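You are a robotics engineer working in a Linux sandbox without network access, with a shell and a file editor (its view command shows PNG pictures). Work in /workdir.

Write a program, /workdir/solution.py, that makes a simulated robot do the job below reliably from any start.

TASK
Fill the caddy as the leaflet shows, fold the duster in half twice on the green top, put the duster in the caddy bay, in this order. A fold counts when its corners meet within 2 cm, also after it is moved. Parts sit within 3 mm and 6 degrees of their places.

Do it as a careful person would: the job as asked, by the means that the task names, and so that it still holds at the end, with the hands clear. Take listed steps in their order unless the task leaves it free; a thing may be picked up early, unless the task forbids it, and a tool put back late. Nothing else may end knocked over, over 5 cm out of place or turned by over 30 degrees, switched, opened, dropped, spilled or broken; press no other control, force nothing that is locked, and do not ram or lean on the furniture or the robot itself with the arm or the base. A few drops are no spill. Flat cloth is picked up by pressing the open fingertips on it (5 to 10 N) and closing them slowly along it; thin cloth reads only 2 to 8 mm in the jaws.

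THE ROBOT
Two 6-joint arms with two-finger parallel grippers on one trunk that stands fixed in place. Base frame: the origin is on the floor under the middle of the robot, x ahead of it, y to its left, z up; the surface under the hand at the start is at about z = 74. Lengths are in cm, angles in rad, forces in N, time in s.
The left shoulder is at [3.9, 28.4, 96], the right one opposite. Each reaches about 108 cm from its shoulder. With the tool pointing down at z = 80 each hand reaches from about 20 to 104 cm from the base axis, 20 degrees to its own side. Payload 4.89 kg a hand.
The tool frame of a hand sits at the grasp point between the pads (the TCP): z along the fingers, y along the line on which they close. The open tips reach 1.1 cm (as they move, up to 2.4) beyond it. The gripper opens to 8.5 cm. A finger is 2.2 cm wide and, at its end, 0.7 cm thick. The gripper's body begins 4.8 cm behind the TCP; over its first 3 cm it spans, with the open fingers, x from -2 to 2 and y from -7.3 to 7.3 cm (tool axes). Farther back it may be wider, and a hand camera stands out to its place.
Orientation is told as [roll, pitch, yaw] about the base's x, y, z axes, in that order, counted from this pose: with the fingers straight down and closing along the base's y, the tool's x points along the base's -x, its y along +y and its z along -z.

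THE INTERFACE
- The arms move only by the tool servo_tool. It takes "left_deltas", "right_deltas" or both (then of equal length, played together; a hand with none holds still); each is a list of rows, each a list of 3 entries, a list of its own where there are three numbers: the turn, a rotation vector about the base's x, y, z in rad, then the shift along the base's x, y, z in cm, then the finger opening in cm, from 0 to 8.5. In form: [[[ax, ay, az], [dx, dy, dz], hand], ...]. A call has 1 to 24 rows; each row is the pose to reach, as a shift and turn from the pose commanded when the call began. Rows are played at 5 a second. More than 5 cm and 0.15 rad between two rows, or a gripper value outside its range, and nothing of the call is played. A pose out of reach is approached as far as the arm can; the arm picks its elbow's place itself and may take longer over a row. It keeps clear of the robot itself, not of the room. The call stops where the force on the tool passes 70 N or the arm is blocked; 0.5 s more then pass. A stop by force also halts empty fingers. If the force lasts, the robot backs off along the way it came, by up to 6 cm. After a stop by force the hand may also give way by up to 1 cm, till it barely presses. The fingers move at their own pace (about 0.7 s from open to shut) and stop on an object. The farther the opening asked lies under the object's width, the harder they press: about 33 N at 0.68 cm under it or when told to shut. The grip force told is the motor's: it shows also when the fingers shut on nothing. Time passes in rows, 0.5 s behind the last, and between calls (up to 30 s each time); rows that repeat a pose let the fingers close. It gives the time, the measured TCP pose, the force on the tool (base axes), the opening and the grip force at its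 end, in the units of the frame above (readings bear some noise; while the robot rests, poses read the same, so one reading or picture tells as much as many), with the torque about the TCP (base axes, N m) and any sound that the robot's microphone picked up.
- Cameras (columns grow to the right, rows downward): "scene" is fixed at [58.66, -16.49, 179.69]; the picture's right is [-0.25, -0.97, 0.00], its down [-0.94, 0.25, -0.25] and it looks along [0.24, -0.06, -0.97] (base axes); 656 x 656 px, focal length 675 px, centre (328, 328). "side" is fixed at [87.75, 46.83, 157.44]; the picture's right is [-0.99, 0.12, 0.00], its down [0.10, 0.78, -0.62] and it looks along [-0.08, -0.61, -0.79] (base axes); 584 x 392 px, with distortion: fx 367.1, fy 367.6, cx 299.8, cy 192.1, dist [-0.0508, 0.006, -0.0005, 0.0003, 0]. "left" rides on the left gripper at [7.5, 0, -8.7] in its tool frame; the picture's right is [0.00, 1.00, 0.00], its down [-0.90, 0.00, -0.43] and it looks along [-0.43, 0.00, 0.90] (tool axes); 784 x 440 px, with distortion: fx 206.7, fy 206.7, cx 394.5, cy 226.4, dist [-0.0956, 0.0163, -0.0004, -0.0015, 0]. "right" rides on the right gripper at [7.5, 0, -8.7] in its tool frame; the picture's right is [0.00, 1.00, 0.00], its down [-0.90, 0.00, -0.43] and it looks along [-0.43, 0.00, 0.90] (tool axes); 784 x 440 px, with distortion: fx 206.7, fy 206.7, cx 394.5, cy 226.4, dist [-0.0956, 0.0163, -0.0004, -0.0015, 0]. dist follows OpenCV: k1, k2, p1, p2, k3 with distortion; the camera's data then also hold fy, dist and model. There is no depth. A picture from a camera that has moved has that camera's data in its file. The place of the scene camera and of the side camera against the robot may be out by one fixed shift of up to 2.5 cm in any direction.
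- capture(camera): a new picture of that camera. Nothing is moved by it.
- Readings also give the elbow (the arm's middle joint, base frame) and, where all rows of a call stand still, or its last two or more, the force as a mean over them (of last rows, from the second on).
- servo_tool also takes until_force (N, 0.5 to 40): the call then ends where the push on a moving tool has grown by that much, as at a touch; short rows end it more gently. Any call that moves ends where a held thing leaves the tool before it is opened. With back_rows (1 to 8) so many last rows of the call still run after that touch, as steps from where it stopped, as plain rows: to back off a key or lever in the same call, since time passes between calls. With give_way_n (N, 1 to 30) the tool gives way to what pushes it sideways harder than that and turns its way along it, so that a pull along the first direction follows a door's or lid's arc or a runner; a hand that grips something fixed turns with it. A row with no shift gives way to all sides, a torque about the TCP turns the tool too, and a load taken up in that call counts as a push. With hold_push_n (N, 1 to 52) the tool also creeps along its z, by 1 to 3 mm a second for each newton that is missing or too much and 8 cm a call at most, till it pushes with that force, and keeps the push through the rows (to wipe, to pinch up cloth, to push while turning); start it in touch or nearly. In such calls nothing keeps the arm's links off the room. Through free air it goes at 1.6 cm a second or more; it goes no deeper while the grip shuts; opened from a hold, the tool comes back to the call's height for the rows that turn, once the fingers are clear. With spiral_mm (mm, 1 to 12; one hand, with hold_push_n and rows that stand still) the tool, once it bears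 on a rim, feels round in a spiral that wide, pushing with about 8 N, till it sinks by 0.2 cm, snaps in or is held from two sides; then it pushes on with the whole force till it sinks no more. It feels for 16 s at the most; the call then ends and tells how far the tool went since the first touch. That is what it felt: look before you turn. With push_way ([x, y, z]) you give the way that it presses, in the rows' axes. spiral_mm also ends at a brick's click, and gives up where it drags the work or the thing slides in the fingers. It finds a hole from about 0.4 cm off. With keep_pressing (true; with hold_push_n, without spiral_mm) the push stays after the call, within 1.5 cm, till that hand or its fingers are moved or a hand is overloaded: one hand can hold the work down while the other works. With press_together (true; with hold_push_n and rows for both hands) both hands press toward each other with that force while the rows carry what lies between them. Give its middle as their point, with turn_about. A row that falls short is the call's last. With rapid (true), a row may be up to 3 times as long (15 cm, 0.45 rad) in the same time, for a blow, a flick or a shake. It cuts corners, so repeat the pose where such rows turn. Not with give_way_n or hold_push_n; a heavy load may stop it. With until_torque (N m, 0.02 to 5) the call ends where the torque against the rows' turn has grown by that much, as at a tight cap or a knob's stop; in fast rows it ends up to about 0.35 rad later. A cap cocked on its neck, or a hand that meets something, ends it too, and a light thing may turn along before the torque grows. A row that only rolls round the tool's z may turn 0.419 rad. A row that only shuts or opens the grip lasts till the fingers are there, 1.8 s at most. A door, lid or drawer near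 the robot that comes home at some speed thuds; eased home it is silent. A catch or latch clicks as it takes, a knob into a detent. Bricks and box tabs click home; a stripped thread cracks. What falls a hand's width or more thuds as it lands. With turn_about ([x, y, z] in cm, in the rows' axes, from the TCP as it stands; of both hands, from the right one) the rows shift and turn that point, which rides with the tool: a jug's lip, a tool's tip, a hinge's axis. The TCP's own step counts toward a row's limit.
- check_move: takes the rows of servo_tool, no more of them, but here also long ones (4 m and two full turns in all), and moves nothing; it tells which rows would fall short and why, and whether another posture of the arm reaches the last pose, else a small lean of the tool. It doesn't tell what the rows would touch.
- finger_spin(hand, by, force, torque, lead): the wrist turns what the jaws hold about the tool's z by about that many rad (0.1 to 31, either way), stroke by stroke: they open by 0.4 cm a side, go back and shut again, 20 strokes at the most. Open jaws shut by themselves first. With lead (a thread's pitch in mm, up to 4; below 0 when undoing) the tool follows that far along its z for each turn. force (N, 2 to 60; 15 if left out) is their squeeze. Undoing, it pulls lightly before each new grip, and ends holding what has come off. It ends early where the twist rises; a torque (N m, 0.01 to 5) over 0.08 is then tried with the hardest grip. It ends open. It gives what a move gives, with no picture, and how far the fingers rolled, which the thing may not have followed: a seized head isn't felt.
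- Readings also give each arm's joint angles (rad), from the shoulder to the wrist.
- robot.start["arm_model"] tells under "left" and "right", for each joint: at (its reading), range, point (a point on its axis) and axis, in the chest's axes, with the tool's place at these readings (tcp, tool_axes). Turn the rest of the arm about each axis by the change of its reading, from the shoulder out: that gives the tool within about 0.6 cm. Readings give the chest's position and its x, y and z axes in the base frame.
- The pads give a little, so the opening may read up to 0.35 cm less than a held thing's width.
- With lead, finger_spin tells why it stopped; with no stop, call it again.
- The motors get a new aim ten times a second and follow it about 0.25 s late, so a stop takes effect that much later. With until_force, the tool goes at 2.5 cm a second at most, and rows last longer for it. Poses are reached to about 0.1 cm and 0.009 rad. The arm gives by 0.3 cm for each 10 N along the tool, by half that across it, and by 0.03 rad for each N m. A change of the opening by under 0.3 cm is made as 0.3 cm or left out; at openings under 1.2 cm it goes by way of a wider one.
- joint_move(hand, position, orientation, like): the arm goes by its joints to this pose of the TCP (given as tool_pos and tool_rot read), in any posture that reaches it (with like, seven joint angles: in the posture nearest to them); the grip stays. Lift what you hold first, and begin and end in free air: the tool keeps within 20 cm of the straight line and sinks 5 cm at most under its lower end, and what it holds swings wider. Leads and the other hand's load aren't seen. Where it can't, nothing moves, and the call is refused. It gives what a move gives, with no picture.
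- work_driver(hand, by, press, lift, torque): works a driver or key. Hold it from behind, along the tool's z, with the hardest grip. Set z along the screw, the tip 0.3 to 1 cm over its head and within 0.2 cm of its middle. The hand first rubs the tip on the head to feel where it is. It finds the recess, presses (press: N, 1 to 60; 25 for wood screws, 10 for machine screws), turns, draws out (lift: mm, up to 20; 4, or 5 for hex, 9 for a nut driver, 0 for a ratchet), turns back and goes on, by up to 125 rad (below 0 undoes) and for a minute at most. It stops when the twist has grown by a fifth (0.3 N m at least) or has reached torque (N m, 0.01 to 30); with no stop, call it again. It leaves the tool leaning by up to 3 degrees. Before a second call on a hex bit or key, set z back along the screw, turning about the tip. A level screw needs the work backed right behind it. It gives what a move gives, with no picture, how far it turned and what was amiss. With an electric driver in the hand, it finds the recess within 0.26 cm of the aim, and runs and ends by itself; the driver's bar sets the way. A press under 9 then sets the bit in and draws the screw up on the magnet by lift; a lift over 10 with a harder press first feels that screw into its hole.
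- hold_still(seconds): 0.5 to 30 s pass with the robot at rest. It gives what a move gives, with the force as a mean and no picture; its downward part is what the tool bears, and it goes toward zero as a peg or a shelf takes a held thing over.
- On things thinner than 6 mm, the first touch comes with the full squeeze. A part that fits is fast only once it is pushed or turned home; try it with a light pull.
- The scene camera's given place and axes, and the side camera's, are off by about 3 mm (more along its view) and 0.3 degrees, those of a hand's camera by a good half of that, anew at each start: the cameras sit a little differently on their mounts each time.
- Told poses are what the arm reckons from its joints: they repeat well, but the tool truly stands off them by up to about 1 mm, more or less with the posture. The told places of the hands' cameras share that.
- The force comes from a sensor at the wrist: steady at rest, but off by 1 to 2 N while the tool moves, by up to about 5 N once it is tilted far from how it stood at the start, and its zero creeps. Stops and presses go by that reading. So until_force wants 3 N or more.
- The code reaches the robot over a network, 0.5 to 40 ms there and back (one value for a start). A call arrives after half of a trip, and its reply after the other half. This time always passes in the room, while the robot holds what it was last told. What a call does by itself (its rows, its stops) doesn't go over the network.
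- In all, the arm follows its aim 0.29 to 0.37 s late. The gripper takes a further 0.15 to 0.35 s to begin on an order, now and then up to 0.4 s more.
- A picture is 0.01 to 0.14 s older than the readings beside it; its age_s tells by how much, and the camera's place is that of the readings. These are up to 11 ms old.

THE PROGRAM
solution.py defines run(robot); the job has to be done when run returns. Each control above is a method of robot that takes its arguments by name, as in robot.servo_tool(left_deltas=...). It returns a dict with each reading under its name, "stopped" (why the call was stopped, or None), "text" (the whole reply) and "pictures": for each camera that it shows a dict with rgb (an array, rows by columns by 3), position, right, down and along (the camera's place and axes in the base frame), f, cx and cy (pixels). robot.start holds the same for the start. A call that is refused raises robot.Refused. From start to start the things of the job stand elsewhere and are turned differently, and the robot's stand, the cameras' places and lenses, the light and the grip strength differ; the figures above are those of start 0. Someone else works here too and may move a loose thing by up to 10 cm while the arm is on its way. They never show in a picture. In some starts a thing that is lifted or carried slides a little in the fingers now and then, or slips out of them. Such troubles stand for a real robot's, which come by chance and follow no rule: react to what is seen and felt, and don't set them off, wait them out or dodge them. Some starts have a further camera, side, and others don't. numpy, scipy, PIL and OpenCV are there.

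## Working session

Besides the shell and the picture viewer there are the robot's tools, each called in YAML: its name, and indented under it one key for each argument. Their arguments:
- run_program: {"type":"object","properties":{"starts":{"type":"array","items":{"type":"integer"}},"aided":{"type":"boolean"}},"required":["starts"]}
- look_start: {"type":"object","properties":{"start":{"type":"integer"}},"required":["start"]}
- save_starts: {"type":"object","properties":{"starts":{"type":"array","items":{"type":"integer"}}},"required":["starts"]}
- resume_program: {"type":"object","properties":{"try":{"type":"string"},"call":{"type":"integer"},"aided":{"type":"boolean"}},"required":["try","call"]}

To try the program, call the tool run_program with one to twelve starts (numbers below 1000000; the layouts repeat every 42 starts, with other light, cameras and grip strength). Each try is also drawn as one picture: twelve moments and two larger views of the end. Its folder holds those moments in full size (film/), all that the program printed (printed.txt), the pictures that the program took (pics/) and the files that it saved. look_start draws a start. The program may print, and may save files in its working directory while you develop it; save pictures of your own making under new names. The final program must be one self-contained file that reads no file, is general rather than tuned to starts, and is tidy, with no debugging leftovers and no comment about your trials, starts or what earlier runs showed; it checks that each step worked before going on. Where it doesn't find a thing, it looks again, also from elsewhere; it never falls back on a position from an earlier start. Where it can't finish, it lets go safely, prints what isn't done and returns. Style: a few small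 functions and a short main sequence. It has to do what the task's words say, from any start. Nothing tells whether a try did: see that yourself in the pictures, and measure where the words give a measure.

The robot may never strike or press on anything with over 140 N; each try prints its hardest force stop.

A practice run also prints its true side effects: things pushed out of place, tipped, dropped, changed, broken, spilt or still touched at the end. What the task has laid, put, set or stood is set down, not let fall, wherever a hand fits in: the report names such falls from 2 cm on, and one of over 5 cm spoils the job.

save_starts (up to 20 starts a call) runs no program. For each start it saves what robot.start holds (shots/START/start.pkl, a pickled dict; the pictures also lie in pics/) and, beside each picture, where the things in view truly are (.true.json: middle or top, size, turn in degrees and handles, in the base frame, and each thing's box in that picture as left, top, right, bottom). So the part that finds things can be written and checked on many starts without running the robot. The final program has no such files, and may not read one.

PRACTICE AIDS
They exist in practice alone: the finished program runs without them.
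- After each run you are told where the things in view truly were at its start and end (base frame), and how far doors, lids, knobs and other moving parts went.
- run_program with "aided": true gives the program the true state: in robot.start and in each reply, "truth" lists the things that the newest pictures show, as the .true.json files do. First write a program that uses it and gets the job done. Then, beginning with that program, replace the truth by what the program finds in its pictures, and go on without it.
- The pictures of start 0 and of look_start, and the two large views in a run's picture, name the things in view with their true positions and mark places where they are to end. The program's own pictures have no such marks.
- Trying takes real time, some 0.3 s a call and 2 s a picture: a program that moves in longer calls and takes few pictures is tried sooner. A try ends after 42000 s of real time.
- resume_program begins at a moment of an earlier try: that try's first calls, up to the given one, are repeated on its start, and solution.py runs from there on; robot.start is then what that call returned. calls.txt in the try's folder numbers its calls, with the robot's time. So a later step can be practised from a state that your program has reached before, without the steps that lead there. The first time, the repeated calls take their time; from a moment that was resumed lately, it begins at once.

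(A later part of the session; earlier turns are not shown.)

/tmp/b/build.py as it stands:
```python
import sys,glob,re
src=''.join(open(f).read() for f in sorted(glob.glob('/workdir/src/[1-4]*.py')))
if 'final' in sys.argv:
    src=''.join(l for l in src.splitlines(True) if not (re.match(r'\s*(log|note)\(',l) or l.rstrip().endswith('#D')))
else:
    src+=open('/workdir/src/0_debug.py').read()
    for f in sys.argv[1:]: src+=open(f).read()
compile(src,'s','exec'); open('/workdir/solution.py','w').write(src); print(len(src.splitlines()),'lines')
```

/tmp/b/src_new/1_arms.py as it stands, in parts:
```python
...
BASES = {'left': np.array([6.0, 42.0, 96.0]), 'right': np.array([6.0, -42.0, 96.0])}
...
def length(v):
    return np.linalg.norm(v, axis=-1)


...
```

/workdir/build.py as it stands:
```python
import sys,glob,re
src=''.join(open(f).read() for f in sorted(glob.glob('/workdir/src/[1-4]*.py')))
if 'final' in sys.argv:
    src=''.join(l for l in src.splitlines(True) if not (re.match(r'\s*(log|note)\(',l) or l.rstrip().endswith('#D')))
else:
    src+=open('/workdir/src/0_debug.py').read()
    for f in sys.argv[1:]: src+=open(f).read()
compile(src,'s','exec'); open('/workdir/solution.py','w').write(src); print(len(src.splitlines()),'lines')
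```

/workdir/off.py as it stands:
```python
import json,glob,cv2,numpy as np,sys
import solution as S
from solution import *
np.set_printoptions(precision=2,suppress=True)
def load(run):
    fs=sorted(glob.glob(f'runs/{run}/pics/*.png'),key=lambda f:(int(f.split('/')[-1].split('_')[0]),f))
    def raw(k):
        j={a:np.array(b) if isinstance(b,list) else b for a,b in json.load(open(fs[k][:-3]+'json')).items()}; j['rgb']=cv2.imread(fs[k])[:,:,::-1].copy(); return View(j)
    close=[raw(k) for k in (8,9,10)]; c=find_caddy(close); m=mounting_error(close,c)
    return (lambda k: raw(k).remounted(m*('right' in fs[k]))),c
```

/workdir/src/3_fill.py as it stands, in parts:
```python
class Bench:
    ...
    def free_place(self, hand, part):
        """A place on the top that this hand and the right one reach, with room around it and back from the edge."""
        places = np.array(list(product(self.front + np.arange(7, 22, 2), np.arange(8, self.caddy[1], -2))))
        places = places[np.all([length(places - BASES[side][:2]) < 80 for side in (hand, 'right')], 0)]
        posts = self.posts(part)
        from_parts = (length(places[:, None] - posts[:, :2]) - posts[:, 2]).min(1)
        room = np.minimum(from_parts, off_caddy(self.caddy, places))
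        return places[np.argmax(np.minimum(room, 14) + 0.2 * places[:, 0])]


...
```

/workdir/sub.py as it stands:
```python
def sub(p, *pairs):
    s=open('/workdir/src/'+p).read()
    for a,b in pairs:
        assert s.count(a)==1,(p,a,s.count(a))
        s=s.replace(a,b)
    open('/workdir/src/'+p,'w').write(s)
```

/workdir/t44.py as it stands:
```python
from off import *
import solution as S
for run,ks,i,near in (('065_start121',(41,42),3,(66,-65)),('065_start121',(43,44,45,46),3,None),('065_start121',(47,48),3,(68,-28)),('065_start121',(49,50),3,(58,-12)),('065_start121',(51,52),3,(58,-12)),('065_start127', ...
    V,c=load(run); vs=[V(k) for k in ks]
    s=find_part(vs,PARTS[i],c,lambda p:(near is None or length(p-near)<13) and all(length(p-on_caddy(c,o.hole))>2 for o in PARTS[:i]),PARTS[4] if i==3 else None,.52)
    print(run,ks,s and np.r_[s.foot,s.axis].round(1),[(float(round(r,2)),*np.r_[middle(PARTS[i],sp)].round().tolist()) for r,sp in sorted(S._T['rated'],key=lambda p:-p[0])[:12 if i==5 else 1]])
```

```bash
cd /workdir && grep -v -E "^\s*(log|note|mark)\(|#D" src/4_duster.py
```

```text
# ---------------------------------------------------------------- the duster's shape

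SIDE = 29.3
FOLDED = {1: (29.2, 14.5), 2: (14.8, 14.8)}     # its sides after one fold and after two
Tip = namedtuple('Tip', 'place inward angle')
# The side or corner to be taken next: its middle, the direction into the cloth, its length, and whether to fold by it.
Lead = namedtuple('Lead', 'near way span whole')


def tips_of(outline):
    """The pointed places of an outline."""
    def opening(begin, end):
        ahead, back = (unit(np.roll(outline, k * end, 0) - np.roll(outline, k * begin, 0)) for k in (-1, 1))
        return unit(ahead + back), np.arctan2(cross2(ahead, back), np.sum(ahead * back, 1)) % (2 * np.pi)
    (inward, bluntness), (_, angle) = opening(0, 10), opening(3, 14)
    found = (bluntness == minimum_filter1d(bluntness, 21, mode='wrap')) & (bluntness < 2.5)
    return [Tip(outline[k] - 0.35 * inward[k], inward[k], angle[k]) for k in np.flatnonzero(found)]


def sides_of(outline):
    """Leads between two tips that no other part of the outline stands out beyond, each with how promising it is."""
    sides = []
    for left, right in permutations(tips_of(outline), 2):
        span, way = length(left.place - right.place), wrap(angle_of(left.place - right.place) - np.pi / 2)
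        bulge = np.max((left.place - outline) @ toward(way))
        if 13 < span < 37 and bulge < 3:
            unsquare = sum(max(abs(tip.angle - 1.55) - 0.1, 0) for tip in (left, right))
            flaw = 0.5 * abs(span - SIDE) + max(bulge - 1, 0) + 2 * unsquare
            whole = flaw < 0.9 and area_of(outline) > 0.6 * SIDE ** 2
            sides.append((4 * whole - flaw, Lead((left.place + right.place) / 2, way, span, whole)))
    return sides


def rectangle(outline, way):
    """The rectangle that fits an outline: its middle, its axis nearest to `way`, its sides, and the worst misfit."""
    facing = angle_of(np.roll(outline, -8, 0) - np.roll(outline, 8, 0)) - np.pi / 2
    way += np.angle(np.exp(4j * (facing - way)).sum()) / 4
    way += np.median(wrap(4 * (facing - way))) / 4
    points = turned(outline, -way)
    low, high = np.percentile(points, [8, 92], axis=0)
    misfit = np.abs(np.maximum(points - high, low - points).max(1)).max()
    return turned((low + high) / 2, way), way, high - low, misfit


def lead_of(outline, folds, way, loyalty):
    """The lead of a duster with so many neat folds, or None. The greater the loyalty, the closer it keeps to `way`."""
    if folds == 0:
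        return max(sides_of(outline), default=(0, None),
                   key=lambda side: side[0] - loyalty * wrap(side[1].way - way) ** 2)[1]
    diagonal = np.pi / 4 * (folds - 1)
    centre, way, sides, misfit = rectangle(outline, way - diagonal)
    if misfit > 1 or np.any(abs(sides - FOLDED[folds]) > 0.05 * sides):
        return None
    if folds == 1:
        return Lead(centre - toward(way) * sides[0] / 2, wrap(way), sides[1], True)
    return Lead(centre - turned(sides / 2, way), wrap(way + diagonal), 0, True)


def deep_inside(outline, wish, least=-np.inf):
    """The place nearest to `wish`, with no less x and y than `least`, that has room for two fingertips on the cloth."""
    places = np.maximum(outline.mean(0) + list(product(range(-15, 16), repeat=2)), least)
    depths = [cv2.pointPolygonTest(np.float32(outline[::4]), tuple(place), True) for place in places]
    return places[np.argmax(np.minimum(depths, 6.5) - 0.1 * length(places - wish))]


def viewpoint(hand, place, height):
    """A pose, as upright as the arm allows, from which the camera has a place in the middle of its view."""
    poses = [pose(place + [3.5 - height * np.tan(lean), 0], height, 0, [lean, 0]) for lean in np.arange(0, 0.7, 0.04)]
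    return next((q for q in poses if in_reach(hand, q)), poses[-1])


def see_duster(arms, bench):
    """The duster's whole outline, sought where it was last and then all over the top."""
    others = [(bench.front + ahead, bench.lane + left) for left in (0, 25, -25, -50) for ahead in (17, 32)]
    for place in [bench.duster, *others]:
        for height in (32, 32, 37, 42):
            hand = 'left' if place[1] > bench.lane - 22 else 'right'
            arms.park_other(hand)
            view = arms.look(hand, viewpoint(hand, np.maximum(place, [bench.front + 9, -np.inf]), height))
            outline = view.duster()
            if outline is None or not 0 < outline[:, 0].mean() - bench.front < 44:
                break
            place = bench.duster = (outline.min(0) + outline.max(0)) / 2
            if view.shows(level(outline, 0.2)):
                return outline if off_caddy(bench.caddy, place) else view.duster(FLOOR + 0.6)
    raise Stuck('the duster was not found')


# ---------------------------------------------------------------- handling the duster

OVERHANG = 2.1      # of a whole side at the front edge; a heap's side or a corner is slid farther
INSET = 1.7         # from a corner to the middle of the fingers that hold it
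APART = 7.5         # the least distance from fingers that pin the cloth to those that take it


def hold_cloth(arms, hands):
    return all(0.06 < arms.opening(hand) < 1.4 for hand in hands)


def pinch(arms, hand, place, gap):
    """Presses the open fingertips on the cloth and shuts them slowly; tells whether they hold it."""
    q = within_reach(hand, pose(place, -0.8, heading(hand, place)))
    arms.park_other(hand)
    arms.withdraw([hand])
    if not arms.move({hand: moved(q, dz=16)}, {hand: moved(q, dz=10)}, grip=gap):
        return False
    arms.move({hand: q}, step=0.45, until_force=4)
    arms.set_grip([hand], gap, 2, hold_push_n=7, **DOWNWARD)
    arms.play([{hand: (arms.at(hand), now)} for now in (*np.linspace(gap, 0, 7), 0)], hold_push_n=7, **DOWNWARD)
    if hold_cloth(arms, [hand]):
        return True
    arms.set_grip([hand], gap)
    return False


def trail(arms, bench, hand):
    """Lets the duster hang from one hand and lays it down drawn out across the lane."""
    arms.park_other(hand)
    bench.duster = np.array([bench.front + 18, bench.lane])
    stops = [(bench.duster + [0, SIGN[hand] * out], height) for out, height in ((-14, 38), (-4, 26), (16, 2))]
    arms.move({hand: moved(arms.at(hand), dz=TOP + 32 - arms.at(hand)[2])},
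              *[{hand: pose(xy, height, heading(hand, stops[0][0]))} for xy, height in stops], step=3.3)
    arms.set_grip([hand], 3.5)


def loosen(arms, bench, outline):
    """Takes the duster by a tip that stands out, away from the caddy's parts, and trails it."""
    centre, block = outline.mean(0), on_caddy(bench.caddy, (0, -10))
    tip = max(tips_of(outline), default=Tip(centre, 0, 0),
              key=lambda tip: length(tip.place - centre) - 4 * tip.angle + min(length(tip.place - block), 25))
    hand = min(HANDS, key=lambda hand: length(tip.place - BASES[hand][:2]))
    if any(pinch(arms, hand, tip.place + 0.75 * gap * tip.inward, gap) for gap in (4.5, 6.5)):
        trail(arms, bench, hand)
    arms.withdraw([hand])


def push(arms, *path):
    """Moves the left hand through places and rolls, pressing on the cloth, and leaves it pressing."""
    points = [{'left': pose(xy, arms.at('left')[2] - TOP, yaw)} for xy, yaw in path]
    arms.move(*points, step=1.2, hold_push_n=6, keep_pressing=True, **DOWNWARD)


def slide(arms, bench, outline, start, end, turn):
    """Presses two fingertips on the cloth at `start` and slides it to `end`, turning it behind the front edge."""
    yaw, gap = heading('left', start) - turn / 2, 8.0
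    yaw += wrap(2 * (np.pi / 2 - turn - yaw)) / 2
    arms.park_other('left')
    if not arms.move(*[{'left': pose(start, height - rise(gap), yaw)} for height in (12, 7)], grip=gap):
        return False
    arms.move({'left': pose(start, -0.3 - rise(gap), yaw)}, step=0.6, until_force=3)
    arms.set_grip(['left'], gap, hold_push_n=6, **DOWNWARD)
    path = []
    for share in (0.25, 0.5, 0.75, 1):
        least_x = bench.front + 2 - turned(outline - start, share * turn)[:, 0].min()
        path.append((np.maximum(start + share * (end - start), [least_x, -np.inf]), yaw + share * turn))
    push(arms, *path)
    push(arms, (end, yaw + turn))
    bench.duster = end + turned(outline.mean(0) - start, turn)
    return True


def slide_lead(arms, bench, outline, lead, x):
    """Slides the duster so that its lead lies square in the lane, at `x`."""
    shape = turned(outline - lead.near, -lead.way)
    stays_pinned = x < bench.front and not lead.whole
    least = [bench.front + 4 - x, APART + 0.7 + INSET - lead.span / 2 if stays_pinned else -np.inf]
    pin = deep_inside(shape, shape.mean(0) if abs(lead.way) > 0.3 else [7.5, 0], least)
    return slide(arms, bench, outline, lead.near + turned(pin, lead.way), [x, bench.lane] + pin, -lead.way)


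def bring_to_edge(arms, bench, outline, lead, folds):
    """Lines the lead up and slides it over the front edge. Gives it, with the left hand pinning the cloth, or None."""
    for _ in range(4):
        if abs(lead.way) < 0.15 and length(lead.near - [bench.front, bench.lane]) < 12:
            overhang = OVERHANG + 0.8 * (not lead.whole) + 1.2 * (folds == 2)
            return lead if slide_lead(arms, bench, outline, lead, bench.front - overhang) else None
        slide_lead(arms, bench, outline, lead, bench.front + 4)
        arms.withdraw(['left'])
        outline = see_duster(arms, bench)
        lead = lead_of(outline, folds, 0.0, 30)
        if lead is None or overhangs(bench, outline):
            break
    return None


def overhangs(bench, outline):
    return outline[:, 0].min() < bench.front + 0.3


def opened(q, gap):
    """The row that opens a leaning hand while its lower fingertip stays in place."""
    axes = tool_of(q)[1]
    return moved(q, *(axes[:, 1] * np.sign(axes[2, 1]) * gap / 2 + axes[:, 2] * rise(gap))), gap


def splay_for(left, right):
    """How far two hands at these y lean apart to make room for each other."""
    return 0.25 if left - right < 19 else 0.0


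def edge_pose(hand, xy, height, lean, splay):
    """A hand that holds the cloth's near edge by its faces, with its camera outward."""
    axes = Rot.from_euler('zxy', [-SIGN[hand] * np.pi / 2, -SIGN[hand] * splay, -lean]).as_matrix() @ HAND_DOWN
    return pose_of(np.r_[xy, TOP + height], axes, 0)


def scoop(arms, bench, places, splay=0.0):
    """Takes the overhanging cloth from below at {hand: y}; tells whether all hands hold it."""
    def row(out, height, gap):
        return {hand: opened(edge_pose(hand, [bench.front + 0.3 - splay - out, y], height, 0.85, splay), gap)
                for hand, y in places.items()}

    def through(*stops):
        return [{hand: q for hand, (q, _) in row(*stop, 7).items()} for stop in stops]
    way_out = through((0.5, 0.5), (0.55, -3.3), (3.8, -3), (3.8, 12))
    if not (arms.move(*through((2, 12), (3.8, 3)), grip=7) and arms.move(way_out[2], step=0.5, until_force=20)):
        way_out = way_out[-1:]
    elif (arms.move(*through((0.55, -3.3), (0.55, -3.3), (0.5, 0.5)), step=1.2)
            and arms.play([row(0, 0.6, gap) for gap in (6, 5, 4, 3, 2, 1, 0, 0)])
            and hold_cloth(arms, places)):
        return True
    if not arms.move(*way_out, step=1.2, grip=7):
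        arms.move(*way_out, step=1.2, grip=7)
    return False


def take_ends(arms, bench, lead):
    """Takes both ends of the lead. A heap might slip off the edge, so it stays pinned till the right hand has it."""
    ends = {hand: bench.lane + SIGN[hand] * (lead.span / 2 - INSET) for hand in HANDS}
    if lead.whole:
        arms.withdraw(['left'])
        return scoop(arms, bench, ends, splay_for(*ends.values()))

    def take(hand):
        places = [ends[hand] - SIGN[hand] * inward for inward in (0, 3.5) if lead.span / 2 - INSET - inward > 4.7]
        other = arms.at(HANDS[hand == 'left'])
        return any(scoop(arms, bench, {hand: y}, 0.25) for y in places if abs(y - other[1]) > APART)
    if not take('right'):
        push(arms, (arms.at('left')[:2] + [8, 0], arms.at('left')[3]))
        arms.withdraw(['left'])
        return False
    arms.withdraw(['left'])
    if take('left'):
        return True
    trail(arms, bench, 'right')
    arms.withdraw(['right'])
    return False


class Hold:
    """Both hands on the two ends of a lead. Each hand's home is where it would lay its end on the opposite corner."""

    def __init__(self, arms, bench):
        self.arms, splay = arms, splay_for(*(arms.at(hand)[1] for hand in HANDS))
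        self.offsets = {hand: np.array([OVERHANG + 0.2 - splay, -SIGN[hand] * INSET]) for hand in HANDS}
        self.aim_at({hand: [bench.front + 5.5, arms.at(hand)[1] + SIGN[hand] * INSET] for hand in HANDS})

    def aim_at(self, corners):
        self.corners = corners
        self.homes = {hand: corners[hand] + self.offsets[hand] for hand in HANDS}

    def glide(self, *stops, step=3.0, **options):
        """Moves through stops (how far ahead of home, height, lean); tells whether both hands kept the cloth."""
        splay = splay_for(*(self.homes[hand][1] for hand in HANDS))
        points = [{hand: edge_pose(hand, home + [ahead, 0], height, lean, splay) for hand, home in self.homes.items()}
                  for ahead, height, lean in stops]
        return self.arms.move(*points, step=step, settle=1, **options) and hold_cloth(self.arms, HANDS)

    def stretch(self):
        """Draws the hands apart till the cloth is taut, or as wide as a side."""
        centre = np.mean(list(self.homes.values()), 0)
        if length(self.homes['left'] - centre) < 12:
            self.homes = {hand: centre + [0, SIGN[hand] * 13] for hand in HANDS}
            self.glide((1, 24, 0.2), step=0.25, until_force=4)
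            self.homes = {hand: np.r_[centre[0], self.arms.at(hand)[1] - SIGN[hand] * 0.3] for hand in HANDS}
        return hold_cloth(self.arms, HANDS)

    def lay_out(self):
        """Lets the duster hang before the front edge and draws it over the edge onto the top."""
        return (self.glide((-2, 30.5, 0)) and self.glide((-11, 30.5, 0))
                and self.glide((-11, 20, 0), (6, 12, -0.2), (22, 7, -0.2)))

    def let_go(self, hands):
        arms = self.arms
        arms.play([{hand: opened(arms.at(hand), 2.4) for hand in hands}] * 4)
        arms.move(*[{hand: moved(arms.at(hand), 0, SIGN[hand] * out, up) for hand in hands}
                    for out, up in ((4.5, 0), (5, 4))], step=1.2)

    def close_fold(self):
        """Lets go with one hand while the other holds or pins the cloth, so that the pads drag no layer along."""
        arms, pin = self.arms, moved(self.arms.at('left'), 1.5, -0.8)
        self.let_go(['left'])
        arms.move({'left': moved(pin, dz=4)}, step=1.5, grip=0, settle=2)
        arms.move({'left': moved(pin, dz=-1.5)}, step=0.45, until_force=3)
        arms.set_grip(['left'], 0, hold_push_n=5, keep_pressing=True, **DOWNWARD)
        self.let_go(['right'])
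        arms.withdraw(HANDS)

    def lay_flat(self):
        for _ in range(2):
            self.glide((22, 7, -0.2), (27, 1.2, -0.4))
            if self.arms.at('left')[2] < TOP + 3:
                break
        self.let_go(HANDS)
        self.arms.withdraw(HANDS)


def trailing_corners(arms, expected, span):
    """The corners that lie on the top while the others are held over them. None unless both lie open."""
    corners = {}
    for hand, place in expected.items():
        outline = arms.look(hand).duster()
        tips = [tip for tip in ([] if outline is None else tips_of(outline))
                if abs(tip.angle - 1.6) < 0.23 and tip.inward @ [1, -SIGN[hand]] > 1.25
                and length(tip.place - place) < 3.5]
        if not tips:
            return None
        corners[hand] = min(tips, key=lambda tip: tip.place[0]).place
    return corners if abs(length(corners['left'] - corners['right']) - span - 0.2) < 1.2 else None


def fold(arms, bench, lead, folds):
    """Lays the duster out by its lead. If that is a whole side and the other corners lie open, folds it onto them."""
    if not take_ends(arms, bench, lead):
        return False
    hold = Hold(arms, bench)
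    bench.duster = np.array([bench.front + 18, bench.lane])
    doubled = max(arms.opening(hand) for hand in HANDS) > (0.42 if folds else 0.265)    # a corner is turned in
    neat = lead.whole and not doubled
    raised = hold.glide((-4, 10, 0.8), (1, 24, 0.2)) and (lead.whole or hold.stretch())
    for _ in range(2):
        if not (raised and hold.lay_out() and neat and hold.glide((16.3, 11, -0.1), (12, 11, 0), (10, 9.5, 0.2))):
            break
        corners = trailing_corners(arms, hold.corners, lead.span)
        if corners:
            hold.aim_at(corners)
            if not hold.glide((6, 7, 0.5), (0, 1.4, 0.8), step=1.5):
                break
            hold.close_fold()
            return True
    hold.lay_flat()
    return False


def smooth_corner(arms, bench, corner, inward, folds):
    """Strokes an open corner of the folded duster outward and presses it, so that no layer stays turned up."""
    hand = 'left' if corner[1] > bench.lane - 22 else 'right'
    ground, yaw = (0 if off_caddy(bench.caddy, corner) else FLOOR), heading(hand, corner)
    yaw += wrap(2 * (bench.caddy[2] + np.pi / 2 - yaw)) / 2     # the hand's flat side faces the caddy's parts

    def through(*stops):
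        return [{hand: pose(corner + inside * toward(inward), ground + height, yaw)} for inside, height in stops]
    skim = 0.5 + 0.3 * folds
    arms.park_other(hand)
    if arms.move(*through((4.8, 14), (4.8, 4)), step=3, grip=0, settle=1):
        for stroke in (through((4.8, skim), (1, skim), (1, 0)), through((-0.3, 3), (-0.3, 0))):
            arms.move(*stroke, step=0.45, until_force=4)
            arms.set_grip([hand], 0, 8, hold_push_n=8, **DOWNWARD)
            arms.lift(hand, 3)
    arms.withdraw([hand])


def smooth_corners(arms, bench, lead, folds):
    first = lead.near + turned([0, lead.span / 2], lead.way)
    for along, turn in [(0, 0)] if folds == 2 else [(0, -np.pi / 4), (FOLDED[1][0], -3 * np.pi / 4)]:
        smooth_corner(arms, bench, first + along * toward(lead.way), lead.way + turn, folds)


def carry_to_bay(arms, bench):
    """Takes the folded duster by its four corners and lays it in the bay. Gives the direction from them into it."""
    hand, bay = 'right', on_caddy(bench.caddy, BAY)
    arms.withdraw(['left'])
    arms.park_other(hand)
    if not scoop(arms, bench, {hand: bench.lane}):
        return 0.0
    diagonals = toward(bench.caddy[2] + np.pi / 4 + np.arange(4) * np.pi / 2)
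    way = diagonals[np.argmin(diagonals @ toward(heading(hand, bay)))]
    yaw, start = np.pi / 2 + wrap(angle_of(-way)), arms.at(hand)

    def through(*stops, step):
        return arms.move(*[{hand: pose(bay + along * way, height, yaw, -lean * way)} for along, height, lean in stops],
                         step=step, settle=1)
    laid = (arms.move({hand: start + [3, 0, 8, 0, -0.2, 0]}, {hand: start + [9, 0, 27, 0, -0.85, 0]}, step=3, settle=2)
            and through((-10, 28, 0), step=3.5)
            and through((-10, 18.5, 0), (-4, 15, 0.3), (4, 8, 0.55), (7, 2.6, 0.65), step=2))
    bench.duster = arms.at(hand)[:2]
    if laid:
        arms.play([{hand: opened(arms.at(hand), 2.0)}] * 4)
        arms.move({hand: moved(arms.at(hand), *2.5 * way, 2.2)}, step=1.5)
    elif hold_cloth(arms, [hand]):
        trail(arms, bench, hand)
    arms.withdraw([hand])
    return angle_of(-way)


def in_bay(bench, outline):
    return np.abs(turned(outline - on_caddy(bench.caddy, BAY), -bench.caddy[2])).max() < BAY_SIDE / 2 + 0.3


def stow_duster(arms, bench):
    """Looks, and does the next thing that the duster needs, till it lies twice folded in the bay."""
    folds, way, widest, idle, smoothed = 0, 0.0, 0, 0, False
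    for _ in range(56):
        outline = see_duster(arms, bench)
        free = off_caddy(bench.caddy, outline).min() > 1 and outline[:, 1].mean() > bench.lane - 20
        if free and overhangs(bench, outline):
            start = deep_inside(outline, outline.mean(0))
            slide(arms, bench, outline, start, start + [8, 0], 0)
            arms.withdraw(['left'])
            continue
        lead = lead_of(outline, folds, way, 0.8)
        if folds and lead is None:
            folds, way, widest = 0, 0.0, 0
            continue
        if folds and not smoothed:
            smooth_corners(arms, bench, lead, folds)
            smoothed = True
            continue
        if folds == 2 and in_bay(bench, outline):
            return
        widest, idle = (area_of(outline), 0) if folds or area_of(outline) > widest + 30 else (widest, idle + 1)
        if lead is None or not free or idle > (5 if lead.whole else 2):
            loosen(arms, bench, outline)
            folds, widest = 0, 0
            continue
        lead, way, smoothed = bring_to_edge(arms, bench, outline, lead, folds), 0.0, False
        if lead and folds == 2:
            way = carry_to_bay(arms, bench)
        elif lead and fold(arms, bench, lead, folds):
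            folds += 1
            way = np.pi / 2 if folds == 1 else -np.pi / 4
    raise Stuck('the duster does not lie folded in the bay')


# ---------------------------------------------------------------- the job

STEPS = [('find the things', get_bearings),
         ('fill the caddy', fill_caddy),
         ('fold the duster twice and put it in the bay', stow_duster),
         ('check that the parts still sit in their holes', fill_caddy)]


def run(robot):
    arms, bench = Arms(robot), Bench()
    for number, (_, step) in enumerate(STEPS):
        try:
            step(arms, bench)
        except Stuck as trouble:
            print(f'Stopped: {trouble}. Not done:', '; '.join(name for name, _ in STEPS[number:]))
            break
    arms.withdraw(HANDS)
    for hand in HANDS:
        arms.park_other(hand)
```

```bash
cd /workdir && python - <<'E'
from sub import sub
sub('3_fill.py',("""        places = places[np.all([length(places - BASES[side][:2]) < 80 for side in (hand, 'right')], 0)]
""","""        too_far = np.max([length(places - BASES[side][:2]) - 80 for side in (hand, 'right')], 0, initial=0)
"""),("0.2 * places[:, 0])]","0.2 * places[:, 0] - 2 * too_far)]"))
E
python build.py; python t50.py | tail -1; for i in $(seq 50); do pgrep -f "t4[01].py dbg" >/dev/null || break; sleep 10; done
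```

```text
1305 lines
126 [[7.0, 7.0, 7.0, 11.0, 17.0, 21.0], [20.4, 24.5, 30.2, 35.9, 42.0, 50.8], [58.1, 61.0, 66.4, 70.2, 74.4, 79.6], [-0.4, 0.5, 0.5, 0.5, 0.6, 0.7], [0.0, 2.5, 5.0, 5.0, 7.0, 15.5], [0.9, 0.9, 0.9, 0.9, 0.9, 0.9]]
```

```bash
cd /workdir; for i in $(seq 56); do pgrep -f "t4[01].py dbg" >/dev/null || break; sleep 10; done
```

```text
(no output)
```

```bash
cd /workdir; for i in $(seq 56); do pgrep -f "t4[01].py dbg" >/dev/null || break; sleep 10; done; pgrep -f "t4[01].py dbg" | wc -l; wc reg.txt reg_prev.txt
```

```text
0
  11  172 1134 reg.txt
  15  211 1339 reg_prev.txt
  26  383 2473 total
```

```bash
cd /workdir; cut -c1-220 reg.txt; echo ---; cut -c1-220 reg_prev.txt; timeout 500 python t44.py 2>&1 | cut -c1-160 | tail -8
```

```text
== dbg_new 1375
far | cy 0.48/0.54/0.02/0.35 | ma 0.78/0.61/0.00/0.37 | ye 0.82/0.57/0.02/0.28 | bl 0.77/0.73/0.02/0.37 | mag 0.84/0.56/0.03/0.31 | drop 0.60/0.80/0.00/0.40 | dab 0.60/0.67/0.00/0.49 | cray 0.67/0.35/0.00/0.38 | st 0.76/
free | cy 0.88/-0.51/0.04/0.31 | ma 0.84/-0.30/0.06/0.18 | ye 0.91/-1.00/0.05/0.17 | bl 0.89/0.56/0.07/0.33 | mag 0.91/0.58/0.06/0.14 | drop 0.00/0.82/-0.01/0.31 | dab 0.81/0.50/0.06/0.21 | cray 0.88/0.34/0.04/0.45 | st 
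seat | cy 0.65/-1.00/0.08/0.17 | ma 0.67/-1.00/0.10/0.20 | ye 0.63/-1.00/0.09/0.17 | bl 0.71/0.37/0.10/0.20 | mag 0.87/0.27/0.11/0.19 | drop 0.72/0.35/0.13/0.30 | dab 0.85/0.36/0.13/0.17 | cray 0.95/0.45/0.19/0.18 | st 0
   054:12 4 far dab r 0.75 [-0.46 -0.21  1.56] 0 7 False
   054:22 33 fallen mag r 0.74 [-1.13 -0.16  0.  ] 90 90 False
   062:47 4 far dab r 0.60 [-16.53 -35.09   0.8 ] 0 0.0 True
   062:65 52 fallen bl r 0.82 [ 1.58 -0.02  0.3 ] 90 101 False
   064:37 64 free drop r 0.00 None 0 None False
   064:37 70 fallen drop r 0.00 None 90 None False
   064:37 85 seat drop r 0.72 [ 0.49 -0.21 -0.03] 0 7 False
---
== dbg_new 1375
far | cy 0.48/0.55/0.02/0.35 | ma 0.78/0.41/0.00/0.41 | ye 0.82/0.56/0.02/0.28 | bl 0.77/0.73/0.01/0.36 | mag 0.84/0.57/0.02/0.30 | drop 0.56/0.35/0.00/0.44 | dab 0.60/0.68/0.00/0.53 | cray 0.67/0.41/0.00/0.54 | st 0.76/
free | cy 0.88/-0.49/0.04/0.29 | ma 0.85/-0.29/0.06/0.20 | ye 0.91/-1.00/0.05/0.19 | bl 0.89/0.57/0.07/0.30 | mag 0.91/0.32/0.05/0.16 | drop 0.00/0.83/-0.41/0.42 | dab 0.81/0.50/0.06/0.18 | cray 0.88/-0.06/0.04/0.39 | st
seat | cy 0.68/-1.00/0.08/0.19 | ma 0.71/-1.00/0.10/0.20 | ye 0.66/-1.00/0.08/0.17 | bl 0.74/0.37/0.11/0.23 | mag 0.87/0.29/0.10/0.19 | drop 0.00/0.33/0.13/0.23 | dab 0.85/0.35/0.12/0.19 | cray 0.95/0.37/0.18/0.19 | st 0
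   054:12 4 far dab r 0.77 [-0.51 -0.19  1.55] 0 7 False
   054:22 33 fallen mag r 0.76 [-0.5  -0.12  2.14] 90 140 False
   062:47 4 far dab r 0.60 [-16.51 -35.07   0.8 ] 0 0.0 True
   062:65 52 fallen bl r 0.75 [ 1.51 -0.1   0.46] 90 103 False
   063:35 4 far cray r 0.75 [-0.6  -0.3   1.36] 0 13 False
   064:37 59 free drop r 0.00 None 0 None False
   064:37 64 free drop r 0.00 None 0 None False
   064:37 66 free drop r 0.57 [-0.63 -0.14 -1.43] 0 33 False
   064:37 70 fallen drop r 0.00 None 90 None False
   064:37 82 free drop r 0.00 None 0 None False
   064:37 85 seat drop r 0.00 None 0 None False
065_start121 (43, 44, 45, 46) [ 65.7 -64.4  74.8   0.    0.    1. ] [(0.63, 66.0, -64.0, 77.0)]
065_start121 (47, 48) None [(0.74, 68.0, -29.0, 76.0)]
065_start121 (49, 50) None [(0.47, 59.0, -12.0, 75.0)]
065_start121 (51, 52) None [(0.78, 58.0, -12.0, 76.0)]
065_start127 (37, 38) [95.5  1.4 74.   0.   0.   1. ] [(0.96, 96.0, 1.0, 76.0)]
065_start127 (39, 40, 41, 42) [95.6  1.4 74.   0.   0.   1. ] [(0.92, 96.0, 1.0, 76.0)]
065_start127 (43, 44) None []
065_start123 (4, 5, 6, 7) [67.5 -1.9 74.   0.   0.   1. ] [(0.91, 68.0, -2.0, 76.0)]
```

```bash
cd /workdir; python build.py final; cp solution.py old/final_d.py; rm -rf old/src_d; cp -r src old/src_d; awk 'length>120' solution.py | wc -l; grep -n -E "log\(|note\(|keep\(|keep_fit|mark\(|#D|truth|pickle|open\(" solution.py | cut -c1-120; python -m pyflakes solution.py 2>&1 | head -5; python - <<'E'
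import ast,re
s=open('solution.py').read(); t=ast.parse(s)
names=[n.name for n in ast.walk(t) if isinstance(n,(ast.FunctionDef,ast.ClassDef))]+[x.id for n in t.body if isinstance(n,ast.Assign) for g in n.targets for x in ast.walk(g) if isinstance(x,ast.Name)]
print('unused',[n for n in names if len(re.findall(r'\b'+n+r'\b',s))<2])
E
```

```text
1259 lines
0
213:        light = np.log(cv2.GaussianBlur(rgb.astype(np.float32), (0, 0), 0.7) + 12)
700:def in_the_open(bench, hand, part, lean):
729:    return pick, in_the_open(bench, hand, part, pick.lean)
769:            aside = in_the_open(bench, hand, part, pick.lean) if askew or caddy_lost else None
python3.13: No module named pyflakes
unused []
```

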